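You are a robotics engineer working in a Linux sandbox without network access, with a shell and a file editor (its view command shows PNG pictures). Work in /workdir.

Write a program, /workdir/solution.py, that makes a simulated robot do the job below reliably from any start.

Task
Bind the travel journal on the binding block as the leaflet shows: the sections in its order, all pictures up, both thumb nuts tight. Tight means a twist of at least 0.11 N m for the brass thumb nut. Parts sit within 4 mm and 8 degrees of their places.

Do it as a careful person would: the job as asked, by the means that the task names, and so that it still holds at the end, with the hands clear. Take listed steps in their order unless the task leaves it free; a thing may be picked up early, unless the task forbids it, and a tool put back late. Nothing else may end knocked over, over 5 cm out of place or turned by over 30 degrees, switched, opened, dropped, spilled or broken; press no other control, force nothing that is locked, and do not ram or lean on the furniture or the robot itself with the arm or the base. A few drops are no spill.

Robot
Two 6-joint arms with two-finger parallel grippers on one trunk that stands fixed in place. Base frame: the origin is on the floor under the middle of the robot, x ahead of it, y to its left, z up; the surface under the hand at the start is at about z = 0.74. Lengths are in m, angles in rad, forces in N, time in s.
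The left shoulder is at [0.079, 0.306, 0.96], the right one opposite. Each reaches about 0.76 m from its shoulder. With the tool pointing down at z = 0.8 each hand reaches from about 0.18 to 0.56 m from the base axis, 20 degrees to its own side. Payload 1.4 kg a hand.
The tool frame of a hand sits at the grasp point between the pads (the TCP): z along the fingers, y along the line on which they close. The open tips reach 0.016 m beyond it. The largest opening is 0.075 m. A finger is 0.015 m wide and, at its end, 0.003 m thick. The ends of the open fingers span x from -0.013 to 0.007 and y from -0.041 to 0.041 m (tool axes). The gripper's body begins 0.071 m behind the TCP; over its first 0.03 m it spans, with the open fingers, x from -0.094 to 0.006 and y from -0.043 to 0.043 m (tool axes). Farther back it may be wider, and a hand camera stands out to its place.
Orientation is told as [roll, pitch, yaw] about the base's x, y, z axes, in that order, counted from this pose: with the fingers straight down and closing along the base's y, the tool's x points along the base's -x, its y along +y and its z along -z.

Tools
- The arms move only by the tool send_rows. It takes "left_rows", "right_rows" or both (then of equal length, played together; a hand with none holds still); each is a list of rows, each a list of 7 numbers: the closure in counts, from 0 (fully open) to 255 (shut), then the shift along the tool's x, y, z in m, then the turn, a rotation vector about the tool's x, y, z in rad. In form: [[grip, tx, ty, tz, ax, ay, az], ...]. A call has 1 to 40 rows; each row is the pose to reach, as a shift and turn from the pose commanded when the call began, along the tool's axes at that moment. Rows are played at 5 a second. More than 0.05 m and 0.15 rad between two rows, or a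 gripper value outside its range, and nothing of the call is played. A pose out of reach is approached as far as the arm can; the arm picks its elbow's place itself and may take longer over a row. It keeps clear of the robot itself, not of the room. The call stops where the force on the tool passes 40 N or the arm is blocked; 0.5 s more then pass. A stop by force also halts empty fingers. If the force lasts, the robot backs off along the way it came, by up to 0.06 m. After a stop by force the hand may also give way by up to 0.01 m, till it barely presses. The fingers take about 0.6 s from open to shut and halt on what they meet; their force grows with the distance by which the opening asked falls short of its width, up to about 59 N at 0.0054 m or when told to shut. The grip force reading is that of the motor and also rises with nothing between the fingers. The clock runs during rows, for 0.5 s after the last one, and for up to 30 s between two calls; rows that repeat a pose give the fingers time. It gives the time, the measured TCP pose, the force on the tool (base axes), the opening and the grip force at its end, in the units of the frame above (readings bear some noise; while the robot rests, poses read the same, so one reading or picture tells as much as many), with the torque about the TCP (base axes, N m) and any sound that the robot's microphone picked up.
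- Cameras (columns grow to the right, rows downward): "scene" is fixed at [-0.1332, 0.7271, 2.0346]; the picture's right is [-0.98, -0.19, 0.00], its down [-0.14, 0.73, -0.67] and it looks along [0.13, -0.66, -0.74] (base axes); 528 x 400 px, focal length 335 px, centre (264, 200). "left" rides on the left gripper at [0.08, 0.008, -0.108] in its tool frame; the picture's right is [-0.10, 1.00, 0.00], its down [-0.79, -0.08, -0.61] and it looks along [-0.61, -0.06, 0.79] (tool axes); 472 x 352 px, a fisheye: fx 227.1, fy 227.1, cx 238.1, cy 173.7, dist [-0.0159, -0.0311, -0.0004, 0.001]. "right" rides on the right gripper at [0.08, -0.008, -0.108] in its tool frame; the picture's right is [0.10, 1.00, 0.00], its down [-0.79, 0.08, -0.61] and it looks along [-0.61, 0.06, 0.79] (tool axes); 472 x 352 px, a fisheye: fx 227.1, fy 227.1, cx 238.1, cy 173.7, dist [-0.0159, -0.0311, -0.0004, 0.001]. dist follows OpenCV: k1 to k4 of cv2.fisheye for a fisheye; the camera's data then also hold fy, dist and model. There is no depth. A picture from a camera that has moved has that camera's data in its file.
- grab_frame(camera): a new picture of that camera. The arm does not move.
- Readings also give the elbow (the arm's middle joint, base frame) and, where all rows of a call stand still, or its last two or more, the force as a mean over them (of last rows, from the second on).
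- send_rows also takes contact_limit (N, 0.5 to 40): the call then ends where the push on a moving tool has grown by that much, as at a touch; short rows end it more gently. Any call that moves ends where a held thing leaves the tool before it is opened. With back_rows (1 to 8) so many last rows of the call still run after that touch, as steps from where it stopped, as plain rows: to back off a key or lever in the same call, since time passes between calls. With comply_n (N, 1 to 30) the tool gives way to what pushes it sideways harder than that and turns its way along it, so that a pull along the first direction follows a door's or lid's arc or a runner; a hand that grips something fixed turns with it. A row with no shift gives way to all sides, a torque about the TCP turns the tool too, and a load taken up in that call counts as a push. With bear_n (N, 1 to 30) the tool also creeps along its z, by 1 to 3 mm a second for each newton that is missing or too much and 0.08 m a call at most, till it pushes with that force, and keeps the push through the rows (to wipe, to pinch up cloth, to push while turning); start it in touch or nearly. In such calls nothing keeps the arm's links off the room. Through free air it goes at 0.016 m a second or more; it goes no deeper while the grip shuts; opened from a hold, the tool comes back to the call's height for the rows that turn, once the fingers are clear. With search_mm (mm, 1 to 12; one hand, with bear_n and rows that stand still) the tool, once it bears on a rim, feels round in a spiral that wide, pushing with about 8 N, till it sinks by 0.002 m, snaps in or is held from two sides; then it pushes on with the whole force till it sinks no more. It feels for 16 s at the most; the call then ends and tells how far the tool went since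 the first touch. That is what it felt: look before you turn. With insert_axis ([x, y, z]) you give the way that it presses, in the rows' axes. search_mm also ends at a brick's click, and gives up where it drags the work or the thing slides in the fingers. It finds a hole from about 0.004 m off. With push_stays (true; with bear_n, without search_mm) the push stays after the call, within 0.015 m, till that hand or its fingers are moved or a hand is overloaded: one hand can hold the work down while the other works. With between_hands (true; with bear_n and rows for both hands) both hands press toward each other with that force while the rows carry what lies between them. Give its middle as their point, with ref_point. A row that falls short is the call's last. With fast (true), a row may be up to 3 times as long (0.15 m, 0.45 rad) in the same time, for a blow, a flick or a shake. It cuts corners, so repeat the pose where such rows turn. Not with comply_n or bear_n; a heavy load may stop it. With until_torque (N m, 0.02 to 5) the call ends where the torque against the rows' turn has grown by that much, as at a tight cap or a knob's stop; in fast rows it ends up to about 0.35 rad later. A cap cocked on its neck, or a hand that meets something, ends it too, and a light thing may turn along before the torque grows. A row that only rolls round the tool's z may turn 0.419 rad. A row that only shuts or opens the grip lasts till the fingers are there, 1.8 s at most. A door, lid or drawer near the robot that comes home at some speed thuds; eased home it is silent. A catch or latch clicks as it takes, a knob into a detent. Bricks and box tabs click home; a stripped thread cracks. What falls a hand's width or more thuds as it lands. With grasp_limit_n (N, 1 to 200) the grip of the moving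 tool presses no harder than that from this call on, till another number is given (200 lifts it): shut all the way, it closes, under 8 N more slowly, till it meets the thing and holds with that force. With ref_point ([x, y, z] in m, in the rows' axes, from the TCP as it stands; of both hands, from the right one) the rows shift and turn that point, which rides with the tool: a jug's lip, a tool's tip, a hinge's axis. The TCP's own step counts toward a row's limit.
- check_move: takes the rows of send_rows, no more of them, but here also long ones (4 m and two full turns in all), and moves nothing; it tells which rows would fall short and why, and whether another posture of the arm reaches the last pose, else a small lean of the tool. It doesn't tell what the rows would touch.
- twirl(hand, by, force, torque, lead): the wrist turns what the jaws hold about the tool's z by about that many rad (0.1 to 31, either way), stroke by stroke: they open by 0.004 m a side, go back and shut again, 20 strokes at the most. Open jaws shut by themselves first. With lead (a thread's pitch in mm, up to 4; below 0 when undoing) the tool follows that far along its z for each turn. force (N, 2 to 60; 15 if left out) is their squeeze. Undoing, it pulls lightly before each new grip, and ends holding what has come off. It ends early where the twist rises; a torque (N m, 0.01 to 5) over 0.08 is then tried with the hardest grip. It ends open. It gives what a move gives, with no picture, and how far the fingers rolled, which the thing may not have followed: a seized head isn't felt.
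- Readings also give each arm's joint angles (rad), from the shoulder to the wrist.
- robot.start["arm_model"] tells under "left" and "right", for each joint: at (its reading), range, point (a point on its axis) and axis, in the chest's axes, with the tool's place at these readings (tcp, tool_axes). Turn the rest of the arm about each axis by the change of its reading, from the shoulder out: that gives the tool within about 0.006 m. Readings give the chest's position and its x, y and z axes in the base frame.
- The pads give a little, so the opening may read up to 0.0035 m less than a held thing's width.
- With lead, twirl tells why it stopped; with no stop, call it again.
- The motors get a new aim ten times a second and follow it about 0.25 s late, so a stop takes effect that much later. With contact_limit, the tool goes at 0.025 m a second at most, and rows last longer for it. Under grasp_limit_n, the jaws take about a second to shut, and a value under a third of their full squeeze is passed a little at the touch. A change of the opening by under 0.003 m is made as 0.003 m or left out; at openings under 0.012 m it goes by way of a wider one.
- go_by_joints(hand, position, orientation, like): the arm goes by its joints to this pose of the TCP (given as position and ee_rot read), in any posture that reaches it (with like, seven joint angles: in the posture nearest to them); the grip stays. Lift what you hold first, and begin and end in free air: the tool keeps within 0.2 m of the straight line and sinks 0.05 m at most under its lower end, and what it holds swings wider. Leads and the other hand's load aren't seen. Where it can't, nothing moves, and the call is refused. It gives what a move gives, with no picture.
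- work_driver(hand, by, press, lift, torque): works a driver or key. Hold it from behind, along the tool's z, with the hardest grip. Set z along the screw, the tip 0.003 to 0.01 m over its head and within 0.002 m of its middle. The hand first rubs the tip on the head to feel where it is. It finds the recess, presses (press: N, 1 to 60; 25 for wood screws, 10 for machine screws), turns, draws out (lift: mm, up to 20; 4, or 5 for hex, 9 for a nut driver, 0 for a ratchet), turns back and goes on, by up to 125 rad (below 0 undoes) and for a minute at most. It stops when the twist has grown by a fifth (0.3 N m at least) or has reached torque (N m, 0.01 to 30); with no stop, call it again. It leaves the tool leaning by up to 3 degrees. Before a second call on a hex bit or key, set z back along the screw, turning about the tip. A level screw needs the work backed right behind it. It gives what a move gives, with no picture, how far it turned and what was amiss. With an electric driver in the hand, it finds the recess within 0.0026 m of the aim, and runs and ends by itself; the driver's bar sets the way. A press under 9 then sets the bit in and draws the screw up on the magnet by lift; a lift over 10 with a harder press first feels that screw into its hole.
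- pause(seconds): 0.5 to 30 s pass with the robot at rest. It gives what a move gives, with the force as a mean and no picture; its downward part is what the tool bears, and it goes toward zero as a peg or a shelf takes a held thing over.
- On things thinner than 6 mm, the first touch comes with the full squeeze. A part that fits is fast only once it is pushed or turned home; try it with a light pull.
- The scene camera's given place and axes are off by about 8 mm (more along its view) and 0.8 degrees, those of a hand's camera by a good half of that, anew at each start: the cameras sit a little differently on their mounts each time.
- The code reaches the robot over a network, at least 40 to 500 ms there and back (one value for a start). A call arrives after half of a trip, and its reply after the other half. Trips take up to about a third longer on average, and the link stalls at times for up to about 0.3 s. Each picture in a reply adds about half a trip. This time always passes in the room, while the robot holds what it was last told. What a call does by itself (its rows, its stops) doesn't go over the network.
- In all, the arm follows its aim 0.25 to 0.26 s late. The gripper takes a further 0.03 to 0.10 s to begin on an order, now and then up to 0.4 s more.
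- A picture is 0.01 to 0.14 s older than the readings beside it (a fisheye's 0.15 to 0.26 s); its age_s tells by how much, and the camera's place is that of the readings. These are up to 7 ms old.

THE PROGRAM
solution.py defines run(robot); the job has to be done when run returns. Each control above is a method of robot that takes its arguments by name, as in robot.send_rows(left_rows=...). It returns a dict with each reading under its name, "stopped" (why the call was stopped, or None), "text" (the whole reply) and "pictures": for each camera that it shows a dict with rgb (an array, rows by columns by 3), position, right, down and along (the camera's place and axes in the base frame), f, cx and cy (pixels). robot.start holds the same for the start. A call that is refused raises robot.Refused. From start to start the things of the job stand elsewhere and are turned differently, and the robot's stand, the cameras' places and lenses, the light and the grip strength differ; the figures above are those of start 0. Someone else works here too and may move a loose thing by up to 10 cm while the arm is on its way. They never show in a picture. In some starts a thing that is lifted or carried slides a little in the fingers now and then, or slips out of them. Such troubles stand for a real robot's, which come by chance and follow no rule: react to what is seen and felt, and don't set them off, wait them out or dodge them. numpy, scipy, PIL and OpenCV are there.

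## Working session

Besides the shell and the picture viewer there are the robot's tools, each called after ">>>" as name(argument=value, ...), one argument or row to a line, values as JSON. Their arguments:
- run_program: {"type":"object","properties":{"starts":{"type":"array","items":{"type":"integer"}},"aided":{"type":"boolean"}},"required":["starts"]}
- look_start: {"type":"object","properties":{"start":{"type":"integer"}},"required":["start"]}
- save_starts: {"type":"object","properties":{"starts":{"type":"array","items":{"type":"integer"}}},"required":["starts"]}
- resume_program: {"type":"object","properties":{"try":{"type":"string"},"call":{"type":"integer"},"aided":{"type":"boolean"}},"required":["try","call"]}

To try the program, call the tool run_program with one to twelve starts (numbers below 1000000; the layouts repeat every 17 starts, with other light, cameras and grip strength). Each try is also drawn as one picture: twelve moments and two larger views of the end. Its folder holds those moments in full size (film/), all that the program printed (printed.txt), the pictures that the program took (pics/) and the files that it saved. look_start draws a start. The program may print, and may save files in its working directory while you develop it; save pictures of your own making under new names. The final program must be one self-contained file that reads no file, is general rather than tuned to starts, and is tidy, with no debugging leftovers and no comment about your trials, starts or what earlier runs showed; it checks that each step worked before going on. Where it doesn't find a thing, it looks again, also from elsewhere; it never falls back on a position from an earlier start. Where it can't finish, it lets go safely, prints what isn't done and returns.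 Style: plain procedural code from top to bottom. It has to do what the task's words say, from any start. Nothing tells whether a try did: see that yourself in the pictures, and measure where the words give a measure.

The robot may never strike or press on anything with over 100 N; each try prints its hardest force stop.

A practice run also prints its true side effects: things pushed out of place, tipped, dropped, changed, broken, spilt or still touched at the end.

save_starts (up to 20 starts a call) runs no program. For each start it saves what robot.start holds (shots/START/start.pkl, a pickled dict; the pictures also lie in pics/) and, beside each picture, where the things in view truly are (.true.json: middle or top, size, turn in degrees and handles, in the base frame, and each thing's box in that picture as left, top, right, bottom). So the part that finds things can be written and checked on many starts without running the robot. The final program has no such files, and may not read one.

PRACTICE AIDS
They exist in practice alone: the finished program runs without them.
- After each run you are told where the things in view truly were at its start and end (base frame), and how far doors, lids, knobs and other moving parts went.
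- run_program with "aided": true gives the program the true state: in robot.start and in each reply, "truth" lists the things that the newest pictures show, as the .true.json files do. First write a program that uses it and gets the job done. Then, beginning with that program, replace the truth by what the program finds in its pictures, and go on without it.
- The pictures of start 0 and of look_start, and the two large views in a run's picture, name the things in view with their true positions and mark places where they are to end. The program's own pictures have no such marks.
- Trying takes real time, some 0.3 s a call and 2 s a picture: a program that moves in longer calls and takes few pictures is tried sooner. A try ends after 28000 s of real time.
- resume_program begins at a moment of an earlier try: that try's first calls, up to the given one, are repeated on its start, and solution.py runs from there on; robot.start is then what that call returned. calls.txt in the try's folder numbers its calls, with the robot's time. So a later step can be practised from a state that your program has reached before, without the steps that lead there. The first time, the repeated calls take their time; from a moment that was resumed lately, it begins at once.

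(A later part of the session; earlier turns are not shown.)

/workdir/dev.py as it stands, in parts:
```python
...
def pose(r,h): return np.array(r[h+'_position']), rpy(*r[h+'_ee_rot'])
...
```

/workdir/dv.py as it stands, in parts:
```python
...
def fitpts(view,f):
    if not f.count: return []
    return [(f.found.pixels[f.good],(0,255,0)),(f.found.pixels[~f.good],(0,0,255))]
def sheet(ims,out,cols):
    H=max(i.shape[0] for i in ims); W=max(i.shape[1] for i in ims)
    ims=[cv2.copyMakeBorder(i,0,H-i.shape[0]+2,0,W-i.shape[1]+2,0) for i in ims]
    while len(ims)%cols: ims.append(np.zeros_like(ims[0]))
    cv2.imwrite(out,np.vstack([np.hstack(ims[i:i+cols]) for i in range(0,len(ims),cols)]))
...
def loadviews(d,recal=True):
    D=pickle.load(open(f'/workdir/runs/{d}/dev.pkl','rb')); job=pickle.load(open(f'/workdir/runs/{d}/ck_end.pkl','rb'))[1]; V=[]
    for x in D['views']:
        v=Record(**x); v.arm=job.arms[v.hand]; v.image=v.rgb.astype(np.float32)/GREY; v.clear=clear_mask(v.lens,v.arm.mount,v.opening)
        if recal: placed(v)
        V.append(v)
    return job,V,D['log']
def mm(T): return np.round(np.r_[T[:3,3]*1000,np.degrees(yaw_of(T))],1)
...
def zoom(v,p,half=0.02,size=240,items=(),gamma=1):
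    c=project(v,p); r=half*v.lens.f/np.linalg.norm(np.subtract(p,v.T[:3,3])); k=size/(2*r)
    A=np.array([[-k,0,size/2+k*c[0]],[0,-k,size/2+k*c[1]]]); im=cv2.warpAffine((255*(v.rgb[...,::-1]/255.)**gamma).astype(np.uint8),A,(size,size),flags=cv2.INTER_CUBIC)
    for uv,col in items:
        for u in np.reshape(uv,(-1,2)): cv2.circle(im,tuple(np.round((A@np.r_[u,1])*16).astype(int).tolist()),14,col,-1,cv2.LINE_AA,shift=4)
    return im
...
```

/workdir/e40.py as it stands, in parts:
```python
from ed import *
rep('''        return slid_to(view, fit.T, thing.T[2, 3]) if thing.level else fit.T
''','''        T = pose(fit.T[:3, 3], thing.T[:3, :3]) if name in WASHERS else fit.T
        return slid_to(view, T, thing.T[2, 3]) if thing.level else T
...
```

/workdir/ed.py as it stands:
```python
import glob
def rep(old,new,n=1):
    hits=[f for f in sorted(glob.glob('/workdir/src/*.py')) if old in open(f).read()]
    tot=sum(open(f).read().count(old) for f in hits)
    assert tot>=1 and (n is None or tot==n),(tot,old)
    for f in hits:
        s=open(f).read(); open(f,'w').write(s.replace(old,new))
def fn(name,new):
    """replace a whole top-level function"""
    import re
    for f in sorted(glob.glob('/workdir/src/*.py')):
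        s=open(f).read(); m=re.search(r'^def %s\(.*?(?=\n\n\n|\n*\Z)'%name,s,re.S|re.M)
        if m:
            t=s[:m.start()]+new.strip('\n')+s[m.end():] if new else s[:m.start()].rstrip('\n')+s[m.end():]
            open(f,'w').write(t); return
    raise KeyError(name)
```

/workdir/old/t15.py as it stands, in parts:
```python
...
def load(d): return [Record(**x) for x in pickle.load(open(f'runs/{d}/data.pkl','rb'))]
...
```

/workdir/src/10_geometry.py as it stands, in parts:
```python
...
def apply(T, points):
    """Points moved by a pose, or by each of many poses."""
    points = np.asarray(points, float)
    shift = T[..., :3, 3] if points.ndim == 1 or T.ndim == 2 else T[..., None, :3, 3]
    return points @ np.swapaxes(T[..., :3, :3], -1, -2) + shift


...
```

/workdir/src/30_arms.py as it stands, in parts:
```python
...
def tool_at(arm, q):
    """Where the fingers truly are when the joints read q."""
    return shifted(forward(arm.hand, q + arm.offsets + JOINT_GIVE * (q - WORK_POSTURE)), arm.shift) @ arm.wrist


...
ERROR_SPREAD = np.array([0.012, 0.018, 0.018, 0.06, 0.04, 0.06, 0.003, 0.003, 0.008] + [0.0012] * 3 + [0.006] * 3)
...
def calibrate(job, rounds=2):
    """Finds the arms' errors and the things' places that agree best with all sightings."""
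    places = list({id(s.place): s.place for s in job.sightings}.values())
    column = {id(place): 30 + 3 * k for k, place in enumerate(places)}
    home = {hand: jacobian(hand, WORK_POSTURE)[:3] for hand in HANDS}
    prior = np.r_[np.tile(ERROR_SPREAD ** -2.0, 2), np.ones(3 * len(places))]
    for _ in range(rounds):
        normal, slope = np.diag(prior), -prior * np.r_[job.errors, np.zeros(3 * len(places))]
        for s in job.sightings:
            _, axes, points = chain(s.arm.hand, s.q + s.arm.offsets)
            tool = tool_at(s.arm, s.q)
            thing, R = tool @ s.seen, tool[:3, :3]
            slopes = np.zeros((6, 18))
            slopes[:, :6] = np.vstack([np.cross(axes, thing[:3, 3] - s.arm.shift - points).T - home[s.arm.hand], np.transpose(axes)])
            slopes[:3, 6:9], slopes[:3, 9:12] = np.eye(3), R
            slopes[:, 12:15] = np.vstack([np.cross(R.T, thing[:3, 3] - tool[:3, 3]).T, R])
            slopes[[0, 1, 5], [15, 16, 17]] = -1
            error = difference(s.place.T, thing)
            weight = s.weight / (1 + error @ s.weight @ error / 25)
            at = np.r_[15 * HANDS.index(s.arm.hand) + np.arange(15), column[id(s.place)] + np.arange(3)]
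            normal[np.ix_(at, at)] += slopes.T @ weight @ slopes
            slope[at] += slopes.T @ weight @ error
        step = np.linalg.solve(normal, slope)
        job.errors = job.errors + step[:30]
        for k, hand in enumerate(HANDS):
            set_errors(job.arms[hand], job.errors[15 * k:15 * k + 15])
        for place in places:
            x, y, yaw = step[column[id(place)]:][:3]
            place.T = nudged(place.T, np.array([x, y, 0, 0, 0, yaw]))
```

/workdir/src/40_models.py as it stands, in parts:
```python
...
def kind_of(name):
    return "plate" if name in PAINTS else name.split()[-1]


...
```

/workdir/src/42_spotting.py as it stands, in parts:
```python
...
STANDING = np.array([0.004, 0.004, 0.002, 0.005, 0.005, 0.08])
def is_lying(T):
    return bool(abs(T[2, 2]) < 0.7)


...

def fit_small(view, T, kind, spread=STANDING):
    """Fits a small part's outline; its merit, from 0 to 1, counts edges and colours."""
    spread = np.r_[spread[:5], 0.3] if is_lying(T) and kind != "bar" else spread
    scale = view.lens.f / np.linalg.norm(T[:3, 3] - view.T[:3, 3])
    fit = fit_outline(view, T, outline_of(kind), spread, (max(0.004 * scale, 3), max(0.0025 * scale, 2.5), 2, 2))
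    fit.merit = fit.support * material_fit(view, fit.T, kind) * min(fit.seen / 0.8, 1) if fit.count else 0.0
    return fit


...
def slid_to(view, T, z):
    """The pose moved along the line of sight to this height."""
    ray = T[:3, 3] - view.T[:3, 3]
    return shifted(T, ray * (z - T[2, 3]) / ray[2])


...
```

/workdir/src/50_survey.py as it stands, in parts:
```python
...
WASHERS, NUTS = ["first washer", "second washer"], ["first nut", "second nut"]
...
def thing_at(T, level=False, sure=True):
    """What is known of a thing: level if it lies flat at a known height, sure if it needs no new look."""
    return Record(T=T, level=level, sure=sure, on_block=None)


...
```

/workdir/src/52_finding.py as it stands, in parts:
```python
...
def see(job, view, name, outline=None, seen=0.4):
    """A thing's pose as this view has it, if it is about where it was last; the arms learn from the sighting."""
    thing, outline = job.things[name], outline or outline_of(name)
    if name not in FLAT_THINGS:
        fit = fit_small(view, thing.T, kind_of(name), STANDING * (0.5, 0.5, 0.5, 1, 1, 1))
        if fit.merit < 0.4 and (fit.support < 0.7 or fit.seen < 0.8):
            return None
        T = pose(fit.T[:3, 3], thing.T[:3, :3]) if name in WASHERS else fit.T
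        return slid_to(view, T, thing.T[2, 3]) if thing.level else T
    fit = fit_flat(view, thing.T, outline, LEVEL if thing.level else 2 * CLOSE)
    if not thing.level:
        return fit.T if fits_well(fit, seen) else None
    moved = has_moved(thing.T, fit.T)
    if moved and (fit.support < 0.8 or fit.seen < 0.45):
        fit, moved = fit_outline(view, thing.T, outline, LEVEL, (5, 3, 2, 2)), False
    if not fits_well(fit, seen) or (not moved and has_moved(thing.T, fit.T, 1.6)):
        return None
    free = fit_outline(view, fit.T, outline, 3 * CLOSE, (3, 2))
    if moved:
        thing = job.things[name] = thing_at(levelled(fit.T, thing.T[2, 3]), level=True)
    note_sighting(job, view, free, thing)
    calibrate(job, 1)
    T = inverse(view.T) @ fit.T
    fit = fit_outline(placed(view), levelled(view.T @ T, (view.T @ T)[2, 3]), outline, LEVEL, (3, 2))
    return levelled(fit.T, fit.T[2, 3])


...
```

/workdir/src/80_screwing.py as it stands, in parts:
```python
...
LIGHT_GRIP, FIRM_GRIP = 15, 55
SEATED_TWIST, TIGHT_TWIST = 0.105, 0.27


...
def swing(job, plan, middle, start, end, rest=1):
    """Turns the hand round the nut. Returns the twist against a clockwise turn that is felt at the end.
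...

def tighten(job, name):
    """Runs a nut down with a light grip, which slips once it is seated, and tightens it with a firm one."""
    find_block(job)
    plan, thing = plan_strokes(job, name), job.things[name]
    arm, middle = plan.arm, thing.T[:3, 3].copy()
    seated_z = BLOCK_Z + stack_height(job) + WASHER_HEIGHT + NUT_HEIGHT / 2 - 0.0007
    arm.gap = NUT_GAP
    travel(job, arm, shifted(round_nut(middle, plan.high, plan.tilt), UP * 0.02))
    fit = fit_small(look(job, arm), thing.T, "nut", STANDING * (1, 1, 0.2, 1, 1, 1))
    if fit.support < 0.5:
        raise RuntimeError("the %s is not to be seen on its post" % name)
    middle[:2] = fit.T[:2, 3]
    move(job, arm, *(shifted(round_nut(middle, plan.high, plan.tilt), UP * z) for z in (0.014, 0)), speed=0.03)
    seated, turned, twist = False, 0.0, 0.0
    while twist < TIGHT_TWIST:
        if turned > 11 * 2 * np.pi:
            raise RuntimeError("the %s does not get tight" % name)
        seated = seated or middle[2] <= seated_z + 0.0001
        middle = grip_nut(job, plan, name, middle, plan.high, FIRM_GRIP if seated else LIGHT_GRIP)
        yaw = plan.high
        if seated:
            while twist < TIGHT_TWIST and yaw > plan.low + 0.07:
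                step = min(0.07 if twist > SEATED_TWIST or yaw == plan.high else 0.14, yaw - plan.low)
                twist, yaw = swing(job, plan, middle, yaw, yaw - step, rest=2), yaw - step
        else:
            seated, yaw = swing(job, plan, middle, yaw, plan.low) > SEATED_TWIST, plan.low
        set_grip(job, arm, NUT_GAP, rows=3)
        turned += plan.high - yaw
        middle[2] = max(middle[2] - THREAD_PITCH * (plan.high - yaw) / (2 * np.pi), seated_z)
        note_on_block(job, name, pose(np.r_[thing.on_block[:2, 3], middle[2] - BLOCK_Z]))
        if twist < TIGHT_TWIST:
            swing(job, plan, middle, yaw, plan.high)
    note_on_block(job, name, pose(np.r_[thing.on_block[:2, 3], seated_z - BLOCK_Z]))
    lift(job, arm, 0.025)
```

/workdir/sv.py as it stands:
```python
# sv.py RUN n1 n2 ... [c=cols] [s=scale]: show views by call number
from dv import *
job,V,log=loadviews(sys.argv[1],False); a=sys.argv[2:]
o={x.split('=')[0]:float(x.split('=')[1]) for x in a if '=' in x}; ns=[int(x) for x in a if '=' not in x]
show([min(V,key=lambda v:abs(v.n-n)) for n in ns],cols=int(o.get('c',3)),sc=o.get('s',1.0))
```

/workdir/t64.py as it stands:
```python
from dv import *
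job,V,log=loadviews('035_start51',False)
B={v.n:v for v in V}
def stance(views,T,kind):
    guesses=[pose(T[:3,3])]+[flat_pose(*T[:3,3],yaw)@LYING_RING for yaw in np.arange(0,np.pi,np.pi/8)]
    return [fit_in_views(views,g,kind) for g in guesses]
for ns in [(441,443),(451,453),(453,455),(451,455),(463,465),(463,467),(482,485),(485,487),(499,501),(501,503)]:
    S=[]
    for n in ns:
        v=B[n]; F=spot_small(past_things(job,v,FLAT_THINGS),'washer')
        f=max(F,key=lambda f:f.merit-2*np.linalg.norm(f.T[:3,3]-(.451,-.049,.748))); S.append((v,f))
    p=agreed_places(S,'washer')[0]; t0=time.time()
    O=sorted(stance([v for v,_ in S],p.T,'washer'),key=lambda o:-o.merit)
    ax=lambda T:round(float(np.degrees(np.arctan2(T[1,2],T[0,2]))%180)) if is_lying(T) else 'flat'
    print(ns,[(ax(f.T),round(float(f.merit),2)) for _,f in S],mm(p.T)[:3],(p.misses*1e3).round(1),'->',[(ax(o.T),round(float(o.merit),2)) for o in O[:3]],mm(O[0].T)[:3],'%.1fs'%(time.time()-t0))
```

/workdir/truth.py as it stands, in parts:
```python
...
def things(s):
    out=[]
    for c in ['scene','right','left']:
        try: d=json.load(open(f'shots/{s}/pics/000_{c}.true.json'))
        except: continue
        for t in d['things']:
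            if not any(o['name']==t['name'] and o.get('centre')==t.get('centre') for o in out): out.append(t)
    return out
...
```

```bash
cd /workdir && sed -n '/^def fit_outline/,/^def match_pattern/p' src/20_camera.py | head -110; python - <<'EOF'
from dv import *
n,job=pickle.load(open('runs/038_start79/ck_end.pkl','rb')); B=job.things['block']
S=[s for s in job.sightings if s.place is B]; print(len(S),len(job.sightings))
for s in S[-2:]: print(np.linalg.eigvalsh(s.weight), mm(tool_at(s.arm,s.q)@s.seen)); print(np.linalg.eigh(s.weight)[1][:,:2].T)
EOF
python sv.py 038_start79 500 614 c=2 s=1.3
```

```text
def fit_outline(view, T, outline, spread, reaches=(6, 4, 2.5, 2)):
    """Moves a pose till the outline lies on the picture's edges.

    outline(eye) gives the edges for a camera at eye in the thing's frame; spread holds how far
    the pose may be off (six standard deviations, or their covariance).
    """
    spread = np.asarray(spread, float)
    prior = np.zeros((7, 7))
    prior[:6, :6] = np.diag(spread ** -2.0) if spread.ndim == 1 else np.linalg.inv(spread)
    prior[6, 6] = 0.1 ** -2
    guess, swell = T, 0.0
    for reach in reaches:
        found = find_edges(view, T, outline(apply(inverse(T), view.T[:3, 3])), reach)
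        if len(found.local) < 6:
            return Record(T=guess, support=0.0, seen=found.visible / found.total, count=0, info=np.zeros((6, 6)))
        for scale in (reach, 0.5 * reach, max(0.25 * reach, 0.6)):
            errors, slopes = edge_errors(view, T, found)
            errors, slopes = errors - swell, np.c_[slopes, np.ones(len(errors))]
            weights = 1 / ((1 + (errors / scale) ** 2) ** 2 * (found.sigma ** 2 + (0.2 * scale) ** 2))
            info = slopes.T @ (slopes * weights[:, None])
            step = np.linalg.solve(info + prior, slopes.T @ (weights * errors) - prior @ np.r_[difference(T, guess), swell])
            T, swell = nudged(T, step[:6]), swell + step[6]
    good = np.abs(edge_errors(view, T, found)[0] - swell) < 0.9
    info = info[:6, :6] - np.outer(info[:6, 6], info[6, :6]) / (info[6, 6] + prior[6, 6])
    return Record(T=T, support=good.sum() / max(found.visible, 1), seen=found.visible / found.total,
                  count=int(good.sum()), info=info, found=found, good=good)


def worth(fit):
    return fit.count * fit.support ** 2


def fit_flat(view, T, outline, spread, reaches=(8, 5, 3, 2, 2)):
    """Fits a plate or the block. Their edges run side by side, so a fit that is not good is tried from nearby too."""
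    fits = [fit_outline(view, T, outline, spread, reaches)]
    for u, v in ((0, 0), (4, 0), (-4, 0), (8, 0), (-8, 0), (0, 4), (0, -4)) if fits[0].support < 0.93 else ():
        fits.append(fit_outline(view, T @ pose((u / 1000, v / 1000, 0)), outline, spread, (12, 8, 5, 3, 2, 2)))
    return max(fits, key=lambda fit: worth(fit) * (1.15 if fit is fits[0] else 1))


def like_paint(colour, dimmest=0.6, brightest=1.55, spread=0.09, sheens=(0,)):
    """Rates colours by their nearness to a paint under dimmer or brighter light, which may burn it out."""
    gains = np.geomspace(dimmest, brightest, 2 + int(np.log(brightest / dimmest) / 0.12))
    shades = np.vstack([np.hypot(gains[:, None] * colour, sheen) for sheen in sheens])
    shades = (np.minimum(shades, 255) / GREY).astype(np.float32)
    sizes = (shades ** 2).sum(1)
    scales = (spread * np.sqrt(sizes) + 0.04) ** -2

    def rate(values):
        misses = ((values ** 2).sum(-1)[..., None] - 2 * values @ shades.T + sizes) * scales
        return np.exp(-0.5 * misses.min(-1))
    return rate


def highest(level):
    """Rates the parts of each profile by a level, from its lowest to its highest."""
    low, high = level.min(-1, keepdims=True), level.max(-1, keepdims=True)
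    return 0.05 + 0.95 * (level - low) / (high - low + 1e-3)


def like_any(values):
    return np.ones(values.shape[:-1], np.float32)


def like_darker(values):
    return highest(-values.sum(-1))


def like_brighter(values):
    return highest(values.sum(-1))


def brassiness(values):
    return values @ np.float32([0.8, 0.4, -1.2]) / (values.sum(-1) + 0.3) ** 0.75


def like_brass(values):
    return highest(brassiness(values))


def like_shiny(values):
    """Rates brass that may be burnt out by the light."""
    return highest(brassiness(values) + 2.5 * np.maximum(values[..., 1] - 1.8, 0))


def finger_edges(opening):
    edges = []
    for sign in (1, -1):
        corners = (FINGER_OUTLINE + (0, opening / 2, 0)) * (1, sign, 1)
        outward = [(0, sign, 0), (0, sign, 0), (0, 0, 1), (0, -sign, 0), (0, -sign, 0), (0, -sign, 0)]
        for a, b, out in zip(corners[:-1], corners[1:], outward):
            trim = 0.08 if np.linalg.norm(b - a) > 0.004 else 0.1
            edges.append(line_edge(a + trim * (b - a), b - trim * (b - a), out, like_darker, 0.003))
    return edges


def find_mount(view, nominal, opening):
    """The camera's true place on its hand, from the fingers in a picture with a light background."""
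    own = Record(image=view.image, lens=view.lens, T=np.eye(4), clear=np.ones(view.image.shape[:2], np.float32))
    edges = finger_edges(opening)
    lever = np.eye(6)
    lever[:3, 3:] = np.cross(np.eye(3), inverse(nominal)[:3, 3]).T
    spread = lever @ np.diag([0.0035] * 3 + [0.005] * 3) ** 2 @ lever.T
    fit = fit_outline(own, inverse(nominal), lambda eye: edges, spread, (18, 12, 8, 5, 3, 2, 2))
    return inverse(fit.T), fit.support


# ---------------------------------------------------------------- searching a picture for a flat pattern

WORK_AREA = np.array([[0.12, -0.66], [0.86, 0.66]])
1 71
[      0.         0.        17.87   11033.43  630702.91 1756629.85] [356.4  93.1 768.8  96.4]
[[ 0.37  0.    0.05  0.92  0.1   0.  ]
 [ 0.92  0.12 -0.02 -0.36 -0.04 -0.  ]]
```

View /workdir/v/a.png

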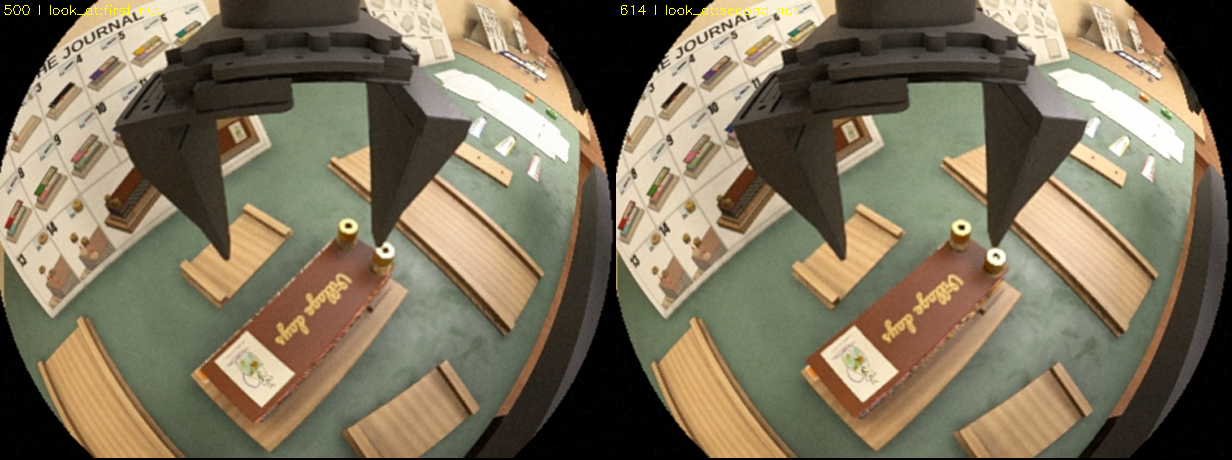

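```bash
cd /workdir && cat > e43.py <<'EOF'
from ed import *
rep('''    prior = np.r_[np.tile(ERROR_SPREAD ** -2.0, 2), np.ones(3 * len(places))]''','''    prior = np.r_[np.tile(ERROR_SPREAD, 2), np.tile((0.007, 0.007, 0.07), len(places))] ** -2.0''')
EOF
python e43.py; cat > t69.py <<'EOF'
import glob,re,sys
for f in sorted(glob.glob('runs/%s/trace.txt'%sys.argv[1])):
    out=[]
    for part in re.split(r'\d tighten ',open(f).read())[1:]:
        last=part.split('## checkpoint')[0].split('grip_nut')[-1]
        out.append(' '.join('%d'%round(100*float(x)) for x in re.findall(r'swing  -> (\S+)',last)[-6:]))
    print(f[9:16],' | '.join(out))
EOF
python t69.py '038_*'; sed -n '/checkpoint 18/,/checkpoint 20/p' runs/038_start68/trace.txt | cut -c1-140 | head -40; sed -n '/checkpoint 16/,/checkpoint 17/p' runs/038_start80/trace.txt | tail -42 | cut -c1-140
```

```text
start68 42 | 18 20 21 23 24 32 | 15 20 27 |  | 19 2 16 19 31
start70 18 22 29 | 17 19 29 | 17 23 30 | 17 23 31
start71 13 13 14 18 24 28 | 10 13 22 22 24 31 | 26 30 | 30
start72 
start73 22 24 17 9 19 29 | 17 22 21 26 29 | 12 26 29 | 20 13 7 23 33
start75 16 19 18 22 23 28 | 21 23 26 33 | 21 23 24 29 | 20 22 31
start76 15 16 20 24 25 29 | 13 21 24 26 30 | 28 | 20 16 12 16 27
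start77 17 20 21 25 31 | 9 19 24 25 30 | 25 29 | 33
start79 5 2 5 6 12 28 |  |  |  |  |  | 
start80  | 11 12 19 24 23 27 | 17 18 24 21 28 | 25 29 | 14 27
start81 20 24 28 | 18 26 27 | 10 22 25 28 | 26 30
start83 12 15 18 17 19 27 | 20 23 18 30 | 14 7 17 25 28 | 5 15 29
 898   2574 ## checkpoint 18
 898   2574 tighten first nut
 898   2574  find_block 
 902   2585   fit_outline  -> fit s0.96 v0.56 m0.00 <521.5 -23.0 769.8 y-94.3 l0.5>
 902   2585   fit_outline  -> fit s0.96 v0.56 m0.00 <521.5 -23.0 769.9 y-94.4 l0.2>
 902   2585   see block 0.12 -> <521.5 -23.0 769.9 y-94.4 l0.0>
 902   2585  plan_strokes  -> L t35 -1.50..0.48
 905   2595  fit_small  -> fit s0.75 v1.00 m0.70 <550.2 52.9 820.1 y-94.3 l0.0>
 907   2599  fit_outline  -> fit s0.54 v1.00 m0.00 <546.9 52.2 819.7 y37.3 l0.0>
 908   2601  settle  -> 0.9017
 909   2603  shut -> 15.2
 909   2603  grip_nut  -> [546.9  52.2 819.8]
 910   2606  swing  -> 0.15
 911   2608  swing  -> 0.2
 912   2611  swing  -> 0.27
 914   2614 ## checkpoint 19
 914   2614 tighten second nut
 914   2614  find_block 
 917   2624   fit_outline  -> fit s0.94 v0.54 m0.00 <522.4 -24.1 769.5 y-94.4 l0.6>
 917   2624   fit_outline  -> fit s0.94 v0.54 m0.00 <522.4 -24.1 769.7 y-94.4 l0.1>
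 917   2624   see block 0.12 -> <522.4 -24.1 769.7 y-94.4 l0.0>
 917   2624  plan_strokes  -> L t28 -1.71..0.69
 920   2635  fit_small  -> fit s0.39 v1.00 m0.30 <513.0 53.5 819.8 y-94.3 l0.0>
 920   2635  !! tighten: the second nut is not to be seen on its post
 920   2635 free_hands 
 922   2639 tighten second nut
 922   2639  find_block 
 925   2649   fit_outline  -> fit s0.93 v0.56 m0.00 <521.8 -22.9 770.0 y-94.2 l0.5>
 925   2649   fit_outline  -> fit s0.94 v0.56 m0.00 <521.8 -22.9 770.1 y-94.2 l0.2>
 925   2649   see block 0.12 -> <521.8 -22.9 770.1 y-94.2 l0.0>
 925   2649  plan_strokes  -> L t28 -1.71..0.69
 929   2660  fit_small  -> fit s0.66 v1.00 m0.65 <511.9 56.4 820.0 y-94.2 l0.0>
 931   2665  fit_outline  -> fit s0.57 v1.00 m0.00 <513.3 56.6 819.8 y8.8 l0.0>
 933   2668  settle  -> 4.414
 934   2670  shut -> 14.5
 934   2670  grip_nut  -> [513.3  56.6 819.8]
 935   2673  swing  -> 0.19
 936   2675  swing  -> 0.02
 937   2678  swing  -> 0.16
 938   2680  swing  -> 0.19
 559   1276  settle  -> 0.6346
 560   1277  shut -> 15.1
 560   1277  grip_nut  -> [477.3 194.5 821.4]
 562   1287  swing  -> 0.04
 565   1297  swing  -> -0.02
 566   1297  fit_outline  -> fit s0.66 v1.00 m0.00 <477.4 195.1 820.7 y4.3 l0.0>
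 568   1300  settle  -> 0.2872
 569   1302  shut -> 15.1
 569   1302  grip_nut  -> [477.4 195.1 820.7]
 571   1311  swing  -> 0.06
 574   1322  swing  -> -0.02
 575   1322  fit_outline  -> fit s0.63 v1.00 m0.00 <476.3 193.3 820.1 y-8.4 l0.0>
 576   1323  settle  -> 0.8405
 577   1325  shut -> 15.1
 577   1325  grip_nut  -> [476.3 193.3 820.1]
 579   1333  [STOPPED send_rows: stopped in row 8 (left hand): the held thing left the tool; the commanded pose is now the measured one]
 581   1335  !! swing: the left arm was stopped: stopped in row 8 (left hand): the held thing left the tool; the commanded pose is now the m
 581   1335 free_hands 
 583   1338 tighten first nut
 583   1338  find_block 
 585   1343   fit_outline  -> fit s1.00 v0.35 m0.00 <459.2 122.1 770.2 y-89.1 l0.1>
 585   1343   fit_outline  -> fit s1.00 v0.35 m0.00 <459.1 122.1 770.1 y-89.1 l0.1>
 585   1343   see block 0.12 -> <459.1 122.1 770.1 y-89.1 l0.0>
 585   1343  plan_strokes  -> L t0 -2.29..1.79
 587   1349  fit_small  -> fit s0.74 v1.00 m0.74 <476.3 196.9 820.2 y-88.8 l0.0>
 589   1352  fit_outline  -> fit s0.84 v1.00 m0.00 <476.5 196.3 820.1 y4.9 l0.0>
 589   1352  settle  -> 0.5202
 590   1354  shut -> 15.1
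 590   1354  grip_nut  -> [476.5 196.3 820.1]
 592   1364  swing  -> 0.13
 595   1374  swing  -> -0.04
 596   1374  fit_outline  -> fit s0.74 v1.00 m0.00 <477.0 194.3 819.8 y10.9 l0.0>
 598   1377  settle  -> 1.059
 599   1378  shut -> 14.6
 599   1378  grip_nut  -> [477.  194.3 819.8]
 600   1380  swing  -> 0.11
 601   1382  swing  -> 0.12
 602   1384  swing  -> 0.19
 603   1386  swing  -> 0.24
 604   1388  swing  -> 0.23
 605   1389  swing  -> 0.27
 607   1392 ## checkpoint 17
```

```bash
cd /workdir && python - <<'EOF'
from dv import *
ims=[]
for d,ns in (('038_start72',(41,43,45,55)),('035_start55',None)):
    job,V,log=loadviews(d,False)
    if ns is None: ns=[v.n for v in V if v.n>38][:4]
    for v in V:
        if v.n in ns and 'bar' in v.things:
            T=v.things['bar']; f=fit_small(v,T,'bar',STANDING*(.5,.5,.5,1,1,1))
            t=[t for t in v.truth if 'bar' in t['name']]
            print(d,v.n,v.tag,'prior',mm(T),'fit',mm(f.T),round(f.support,2),round(f.seen,2),round(f.merit,2),[(x['centre'],x.get('yaw'),x.get('tilt')) for x in t])
            ims.append(zoom(v,apply(T,(0,0,.025)),0.055,360,fitpts(v,f),0.8))
sheet(ims,'v/a.png',4)
EOF
grep -v fit_outline runs/035_start55/trace.txt | sed -n 3,32p | cut -c1-150
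```

```text
038_start72 41 look_at: prior [ 695.7 -162.2  749.  -137.8] fit [ 698.2 -164.3  748.1 -137.6] 0.79 1.0 0.79 [([0.719, -0.143, 0.746], 43.0, 97)]
038_start72 43 look_at: prior [ 699.8 -164.7  749.  -136.1] fit [ 695.8 -161.2  746.  -137.1] 0.77 1.0 0.77 [([0.719, -0.143, 0.746], 43.0, 97)]
038_start72 45 pick: prior [ 694.7 -162.9  749.  -138.6] fit [ 695.  -163.6  745.4 -148.2] 0.4 1.0 0.4 [([0.719, -0.143, 0.746], 43.0, 97)]
038_start72 55 look_at: prior [ 694.7 -162.9  749.  -138.6] fit [ 695.4 -162.6  749.4 -137.1] 0.11 1.0 0.0 [([0.736, -0.125, 0.746], 105.0, 97)]
035_start55 41 look_at: prior [ 695.7 -163.3  749.  -137.5] fit [ 699.2 -163.1  749.2 -137.5] 0.58 1.0 0.58 [([0.719, -0.143, 0.746], 43.0, 97)]
035_start55 43 look_at: prior [ 702.1 -163.8  749.  -136.2] fit [ 698.4 -161.7  746.4 -137. ] 0.81 1.0 0.81 [([0.719, -0.143, 0.746], 43.0, 97)]
035_start55 45 pick: prior [ 698.3 -163.   749.  -136.8] fit [ 698.3 -162.   745.2 -137.6] 0.83 1.0 0.83 [([0.719, -0.143, 0.746], 43.0, 97)]
  38    106 set_bar 
  38    106  inspect_small bar
  41    116   fit_small  -> fit s0.59 v1.00 m0.59 <702.1 -163.8 746.5 y-136.2 l82.6>
  43    120   fit_small  -> fit s0.80 v1.00 m0.80 <699.0 -161.5 745.8 y-136.4 l82.4>
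  43    120   inspect_small -> True
  43    120  stand_bar_on_block (,)
  43    120   plan_move  -> R c5.1 p[0. 0. 2.] t50 r-0 y0 via<446.0 159.7 785.0 y-105.0 l83.0>
  43    120   plan_move  -> R c5.2 p[0. 0. 2.] t50 r-0 y0 via<348.0 -193.9 755.0 y-90.0 l83.0>
  43    120   pick bar R c5.1 p[0. 0. 2.] t50 r-0 y0 via<446.0 159.7 785.0 y-105.0 l83.0>
  45    129    fit_small  -> fit s0.83 v1.00 m0.83 <698.2 -162.1 745.2 y-138.0 l81.6>
  45    129    see bar -> <698.2 -162.1 745.2 y-138.0 l81.6>
  49    137    settle  -> 0.8435
  50    139    shut -> 53.0
  52    141    see_held  -> 0.007902
  52    141    pick -> True
  54    150   see_held  -> 0.000596
  54    150   see block 0.12 -> <449.4 173.6 772.2 y-85.9 l0.0>
  54    150   look_at_block  -> (,<449.4 173.6 772.2 y-85.9 l0.0>)
  54    150   put_down 
  56    155    see_held  -> 0.001329
  59    162  inspect_small bar
  63    175   fit_small  -> fit s0.59 v1.00 m0.31 <444.0 158.3 778.4 y-105.4 l82.3>
  65    182   fit_small  -> fit s0.71 v1.00 m0.71 <442.1 150.0 779.6 y-101.5 l83.0>
  65    182   inspect_small -> True
  65    182  stand_bar_on_block (,)
  65    182   plan_move  -> L c1.3 p[ 0.  0. 28.] t-35 r-0 y0 via<449.6 173.2 775.0 y-60.0 l0.0>
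  65    182   pick bar L c1.3 p[ 0.  0. 28.] t-35 r-0 y0 via<449.6 173.2 775.0 y-60.0 l0.0>
  68    190    fit_small  -> fit s0.88 v1.00 m0.88 <442.8 149.4 778.2 y-101.9 l82.9>
  68    190    see bar -> <442.8 149.5 779.0 y-101.9 l82.9>
  69    194    settle  -> 0.903
```

View /workdir/v/a.png

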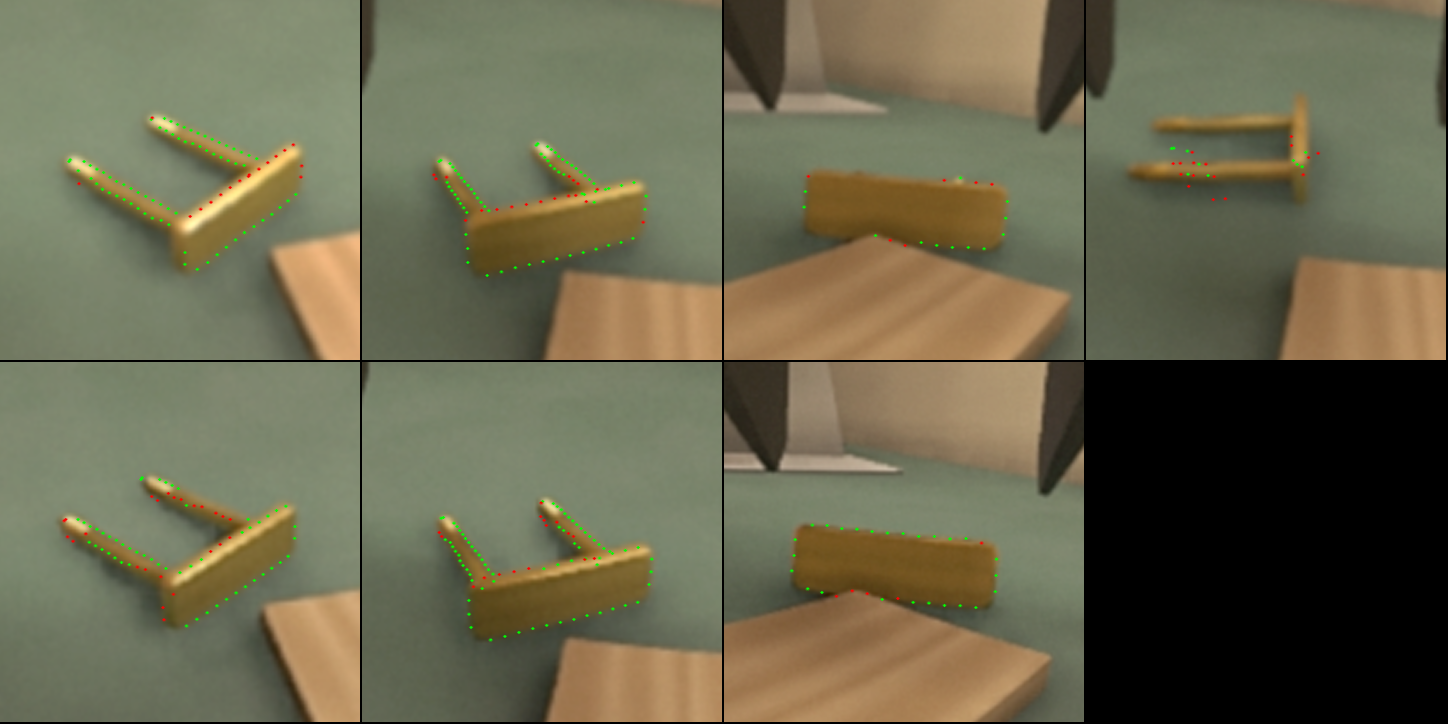

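```bash
cd /workdir && cat > e44.py <<'EOF'
from ed import *
rep('''def fit_small(view, T, kind, spread=STANDING):
    """Fits a small part's outline; its merit, from 0 to 1, counts edges and colours."""
    spread = np.r_[spread[:5], 0.3] if is_lying(T) and kind != "bar" else spread
''','''def fit_small(view, T, kind, spread=None):
    """Fits a small part's outline; its merit, from 0 to 1, counts edges and colours."""
    if spread is None:
        spread = np.r_[STANDING[:5], 0.3] if is_lying(T) and kind != "bar" else STANDING
''')
rep('''        fit = fit_small(view, thing.T, kind_of(name), STANDING * (0.5, 0.5, 0.5, 1, 1, 1))
''','''        turned = 0.15 if is_lying(thing.T) else 1  # one view tells little of how a lying part is turned
        fit = fit_small(view, thing.T, kind_of(name), STANDING * (0.5, 0.5, 0.5, 1, 1, turned))
''')
rep('''        T = pose(fit.T[:3, 3], thing.T[:3, :3]) if name in WASHERS else fit.T
        return slid_to(view, T, thing.T[2, 3]) if thing.level else T
''','''        return slid_to(view, fit.T, thing.T[2, 3]) if thing.level else fit.T
''')
rep('''SEATED_TWIST, TIGHT_TWIST = 0.105, 0.27
''','''SEATED_TWIST, FIRM_TWIST, TIGHT_TWIST = 0.105, 0.17, 0.24  # as read, with the joints' friction in them
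''')
rep('''def tighten(job, name):''','''def is_tight(twists):
    """Whether the twists that were felt, one a step, show a tight nut; a single reading may mislead."""
    return sum(twist > TIGHT_TWIST for twist in twists) >= 2 or sum(twist > FIRM_TWIST for twist in twists) >= 8


def tighten(job, name):''')
rep('''    seated, turned, twist = False, 0.0, 0.0
    while twist < TIGHT_TWIST:''','''    seated, turned, twists = False, 0.0, []
    while not is_tight(twists):''')
rep('''            while twist < TIGHT_TWIST and yaw > plan.low + 0.07:
                step = min(0.07 if twist > SEATED_TWIST or yaw == plan.high else 0.14, yaw - plan.low)
                twist, yaw = swing(job, plan, middle, yaw, yaw - step, rest=2), yaw - step
''','''            while not is_tight(twists) and yaw > plan.low + 0.07:
                step = min(0.07 if yaw == plan.high or twists[-1] > SEATED_TWIST else 0.14, yaw - plan.low)
                twists.append(swing(job, plan, middle, yaw, yaw - step, rest=2))
                yaw -= step
''')
rep('''        if twist < TIGHT_TWIST:
            swing''','''        if not is_tight(twists):
            swing''')
EOF
python e44.py; python t64.py | cut -c1-170; python - <<'EOF'
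from dv import *
for d,n in (('038_start72',45),('035_start55',45)):
    job,V,log=loadviews(d,False); v=[v for v in V if v.n==n][0]; job.things['bar']=thing_at(v.things['bar'],level=False); T=see(job,v,'bar'); f=fit_small(v,v.things['bar'],'bar',STANDING*(.5,.5,.5,1,1,.15)); print(d,None if T is None else mm(T),mm(f.T),f.support,f.merit)
EOF
sed -n '/checkpoint 10/,/checkpoint 11/p' runs/038_start83/trace.txt | grep -v "fit_\|settle" | cut -c1-170 | head -70
```

```text
(441, 443) [(50, 0.88), (58, 0.82)] [450.5 -49.7 749. ] [2.4 0. ] -> [(57, 0.86), (55, 0.86), (89, 0.65)] [450.9 -50.5 750.9] 0.4s
(451, 453) [(59, 0.95), (58, 0.72)] [450.9 -49.4 750. ] [0.  0.3] -> [(57, 0.82), (58, 0.8), (85, 0.64)] [450.9 -49.5 750.4] 0.3s
(453, 455) [(58, 0.72), (59, 0.84)] [450.4 -49.7 749. ] [1.1 0. ] -> [(85, 0.78), (57, 0.77), (59, 0.76)] [450.5 -48.9 749.7] 0.3s
(451, 455) [(59, 0.95), (59, 0.84)] [451.6 -49.5 749. ] [0. 1.] -> [(58, 0.88), (57, 0.85), (85, 0.7)] [451.  -49.7 749.3] 0.3s
(463, 465) [(61, 0.74), (53, 0.87)] [452.4 -49.7 752. ] [0.7 0. ] -> [(59, 0.87), (59, 0.86), (70, 0.84)] [452.1 -49.6 752.3] 0.3s
(463, 467) [(61, 0.74), (59, 0.89)] [450.7 -49.6 750. ] [1.9 0. ] -> [(59, 0.88), (59, 0.86), (24, 0.72)] [451.3 -49.8 751.9] 0.3s
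(482, 485) [('flat', 0.7), ('flat', 0.55)] [449.7 -55.  742.5] [ 0.  78.7] -> [(31, 0.48), ('flat', 0.41), (0, 0.31)] [450.6 -54.5 743.3] 0.3s
(485, 487) [('flat', 0.55), (33, 0.68)] [388.4  11.7 742.5] [ 0. 86.] -> [(46, 0.41), (22, 0.4), (4, 0.39)] [387.2  12.6 743.2] 0.3s
(499, 501) [(29, 0.9), (31, 0.86)] [448.4 -51.2 749. ] [0.  1.6] -> [(31, 0.82), (28, 0.81), (61, 0.64)] [448.7 -50.5 749.5] 0.3s
(501, 503) [(31, 0.86), (103, 0.5)] [449.2 -49.6 749. ] [0.  2.7] -> [(30, 0.79), (27, 0.77), (62, 0.68)] [449.7 -50.  749. ] 0.3s
038_start72 [ 697.1 -162.8  743.5 -138.8] [ 697.1 -162.8  743.5 -138.8] 0.8 0.8
035_start55 [ 698.4 -161.9  745.1 -137.7] [ 698.4 -161.9  745.1 -137.7] 0.8333333333333334 0.8333333333333334
 304    762 ## checkpoint 10
 304    762 lay_plate front
 304    762  plan_move  -> None
 304    762  plan_move  -> None
 304    762  plan_hook  -> L <688.3 81.8 767.0 y-94.4 l39.0> <648.4 84.9 767.0 y-94.4 l39.0>
 304    762  plan_move  -> None
 304    762  plan_move  -> None
 304    762  plan_hook  -> R <675.4 -57.6 765.0 y-94.4 l51.0> <630.6 -54.1 765.0 y-94.4 l51.0>
 304    762  plan_move  -> R c3.1 p[18.  0.  0.] t39 r-6 y180
 304    762  plan_move  -> R c4.7 p[18.  0.  0.] t39 r-6 y180 via<362.2 32.4 758.5 y-102.7 l0.0>
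 304    762  plan_slide  -> c[70.  0.  0.] d[-997.    77.3   -0. ] l0.040
 304    762  slide front [70.  0.  0.] [-997.    77.3   -0. ] 0.04
 304    762   plan_hook  -> R <675.4 -57.6 765.0 y-94.4 l51.0> <630.6 -54.1 765.0 y-94.4 l51.0>
 311    780   inspect_plate front
 315    793    inspect_plate -> True
 315    793  !! lay_plate: there is no way to take the front
 315    793 free_hands 
 317    798 lay_plate front
 317    798  plan_move  -> None
 317    798  plan_move  -> R c6.3 p[73.  0.  0.] t-33 r6 y-0 via<458.4 -200.1 758.5 y-84.0 l0.0>
 317    798  plan_hook  -> L <689.9 82.3 767.0 y-97.5 l39.0> <650.2 87.5 767.0 y-97.5 l39.0>
 317    798  plan_move  -> None
 317    798  plan_move  -> None
 317    798  plan_hook  -> R <669.6 -56.3 765.0 y-97.5 l51.0> <625.0 -50.4 765.0 y-97.5 l51.0>
 317    798  plan_move  -> R c2.8 p[18.  0.  0.] t39 r-3 y180
 317    798  plan_move  -> R c4.3 p[18.  0.  0.] t39 r-3 y180 via<362.2 32.4 758.5 y-102.7 l0.0>
 317    798  plan_slide  -> c[70.  0.  0.] d[-991.5  130.5   -0. ] l0.040
 317    798  slide front [70.  0.  0.] [-991.5  130.5   -0. ] 0.04
 317    798   plan_hook  -> R <669.6 -56.3 765.0 y-97.5 l51.0> <625.0 -50.4 765.0 y-97.5 l51.0>
 324    821   inspect_plate front
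 328    834    inspect_plate -> True
 328    834  plan_move  -> R c3.1 p[33.  0.  0.] t39 r-3 y180
 328    834  plan_move  -> R c4.6 p[33.  0.  0.] t39 r-3 y180 via<362.2 32.4 758.5 y-102.7 l0.0>
 328    834  plan_hook  -> L <692.0 79.3 766.5 y66.8 l42.0> <678.2 85.2 766.5 y66.8 l42.0>
 328    834  plan_move  -> R c3.4 p[33.  0.  0.] t39 r-6 y180
 328    834  plan_move  -> R c5.0 p[33.  0.  0.] t39 r-6 y180 via<362.2 32.4 758.5 y-102.7 l0.0>
 328    834  plan_slide  -> None
 328    834  pick front R c3.1 p[33.  0.  0.] t39 r-3 y180
 331    847   see front -> <640.4 21.9 756.6 y-114.2 l0.0>
 336    857   shut -> 23.2
 338    861   pick -> False
 338    861  inspect_plate front
 341    873   inspect_plate -> True
 341    873  plan_move  -> R c4.5 p[73.  0.  0.] t39 r-6 y180
 341    873  plan_move  -> R c6.1 p[73.  0.  0.] t39 r-6 y180 via<362.2 32.4 758.5 y-102.7 l0.0>
 341    873  plan_hook  -> L <695.7 82.3 766.5 y-105.5 l42.0> <652.4 94.3 766.5 y-105.5 l42.0>
 341    873  plan_move  -> None
 341    873  plan_move  -> None
 341    873  plan_hook  -> L <656.8 -52.2 765.0 y-105.5 l51.0> <627.9 -44.2 765.0 y-105.5 l51.0>
 341    873  plan_move  -> R c3.2 p[18.  0.  0.] t39 r-6 y180
 341    873  plan_move  -> R c4.8 p[18.  0.  0.] t39 r-6 y180 via<362.2 32.4 758.5 y-102.7 l0.0>
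 341    873  plan_slide  -> c[70.  0.  0.] d[-963.5  267.8   -0. ] l0.025
 341    873  slide front [70.  0.  0.] [-963.5  267.8   -0. ] 0.025
 341    873   plan_hook  -> L <656.8 -52.2 765.0 y-105.5 l51.0> <627.9 -44.2 765.0 y-105.5 l51.0>
 345    888   inspect_plate front
 347    895    inspect_plate -> True
 347    895  plan_move  -> R c3.4 p[73.  0.  0.] t39 r0 y180
 347    895  plan_move  -> R c4.9 p[73.  0.  0.] t39 r0 y180 via<362.2 32.4 758.5 y-102.7 l0.0>
 347    895  plan_hook  -> L <695.4 78.1 766.5 y65.6 l42.0> <677.2 86.3 766.5 y65.6 l42.0>
 347    895  plan_move  -> R c3.8 p[73.  0.  0.] t39 r0 y180
 347    895  plan_move  -> R c5.4 p[73.  0.  0.] t39 r0 y180 via<362.2 32.4 758.5 y-102.7 l0.0>
 347    895  plan_slide  -> None
 347    895  pick front R c3.4 p[73.  0.  0.] t39 r0 y180
 350    907   see front -> <642.5 23.3 757.3 y-115.1 l0.0>
 355    917   shut -> 55.4
 357    919   see_held  -> 0.004095
 357    919   pick -> True
 359    927  see_held  -> 8.757e-05
 359    927  see block 0.12 -> <517.8 43.3 770.3 y-99.1 l0.0>
 359    927  look_at_block  -> (,<517.5 43.3 770.2 y-99.0 l0.0>)
```

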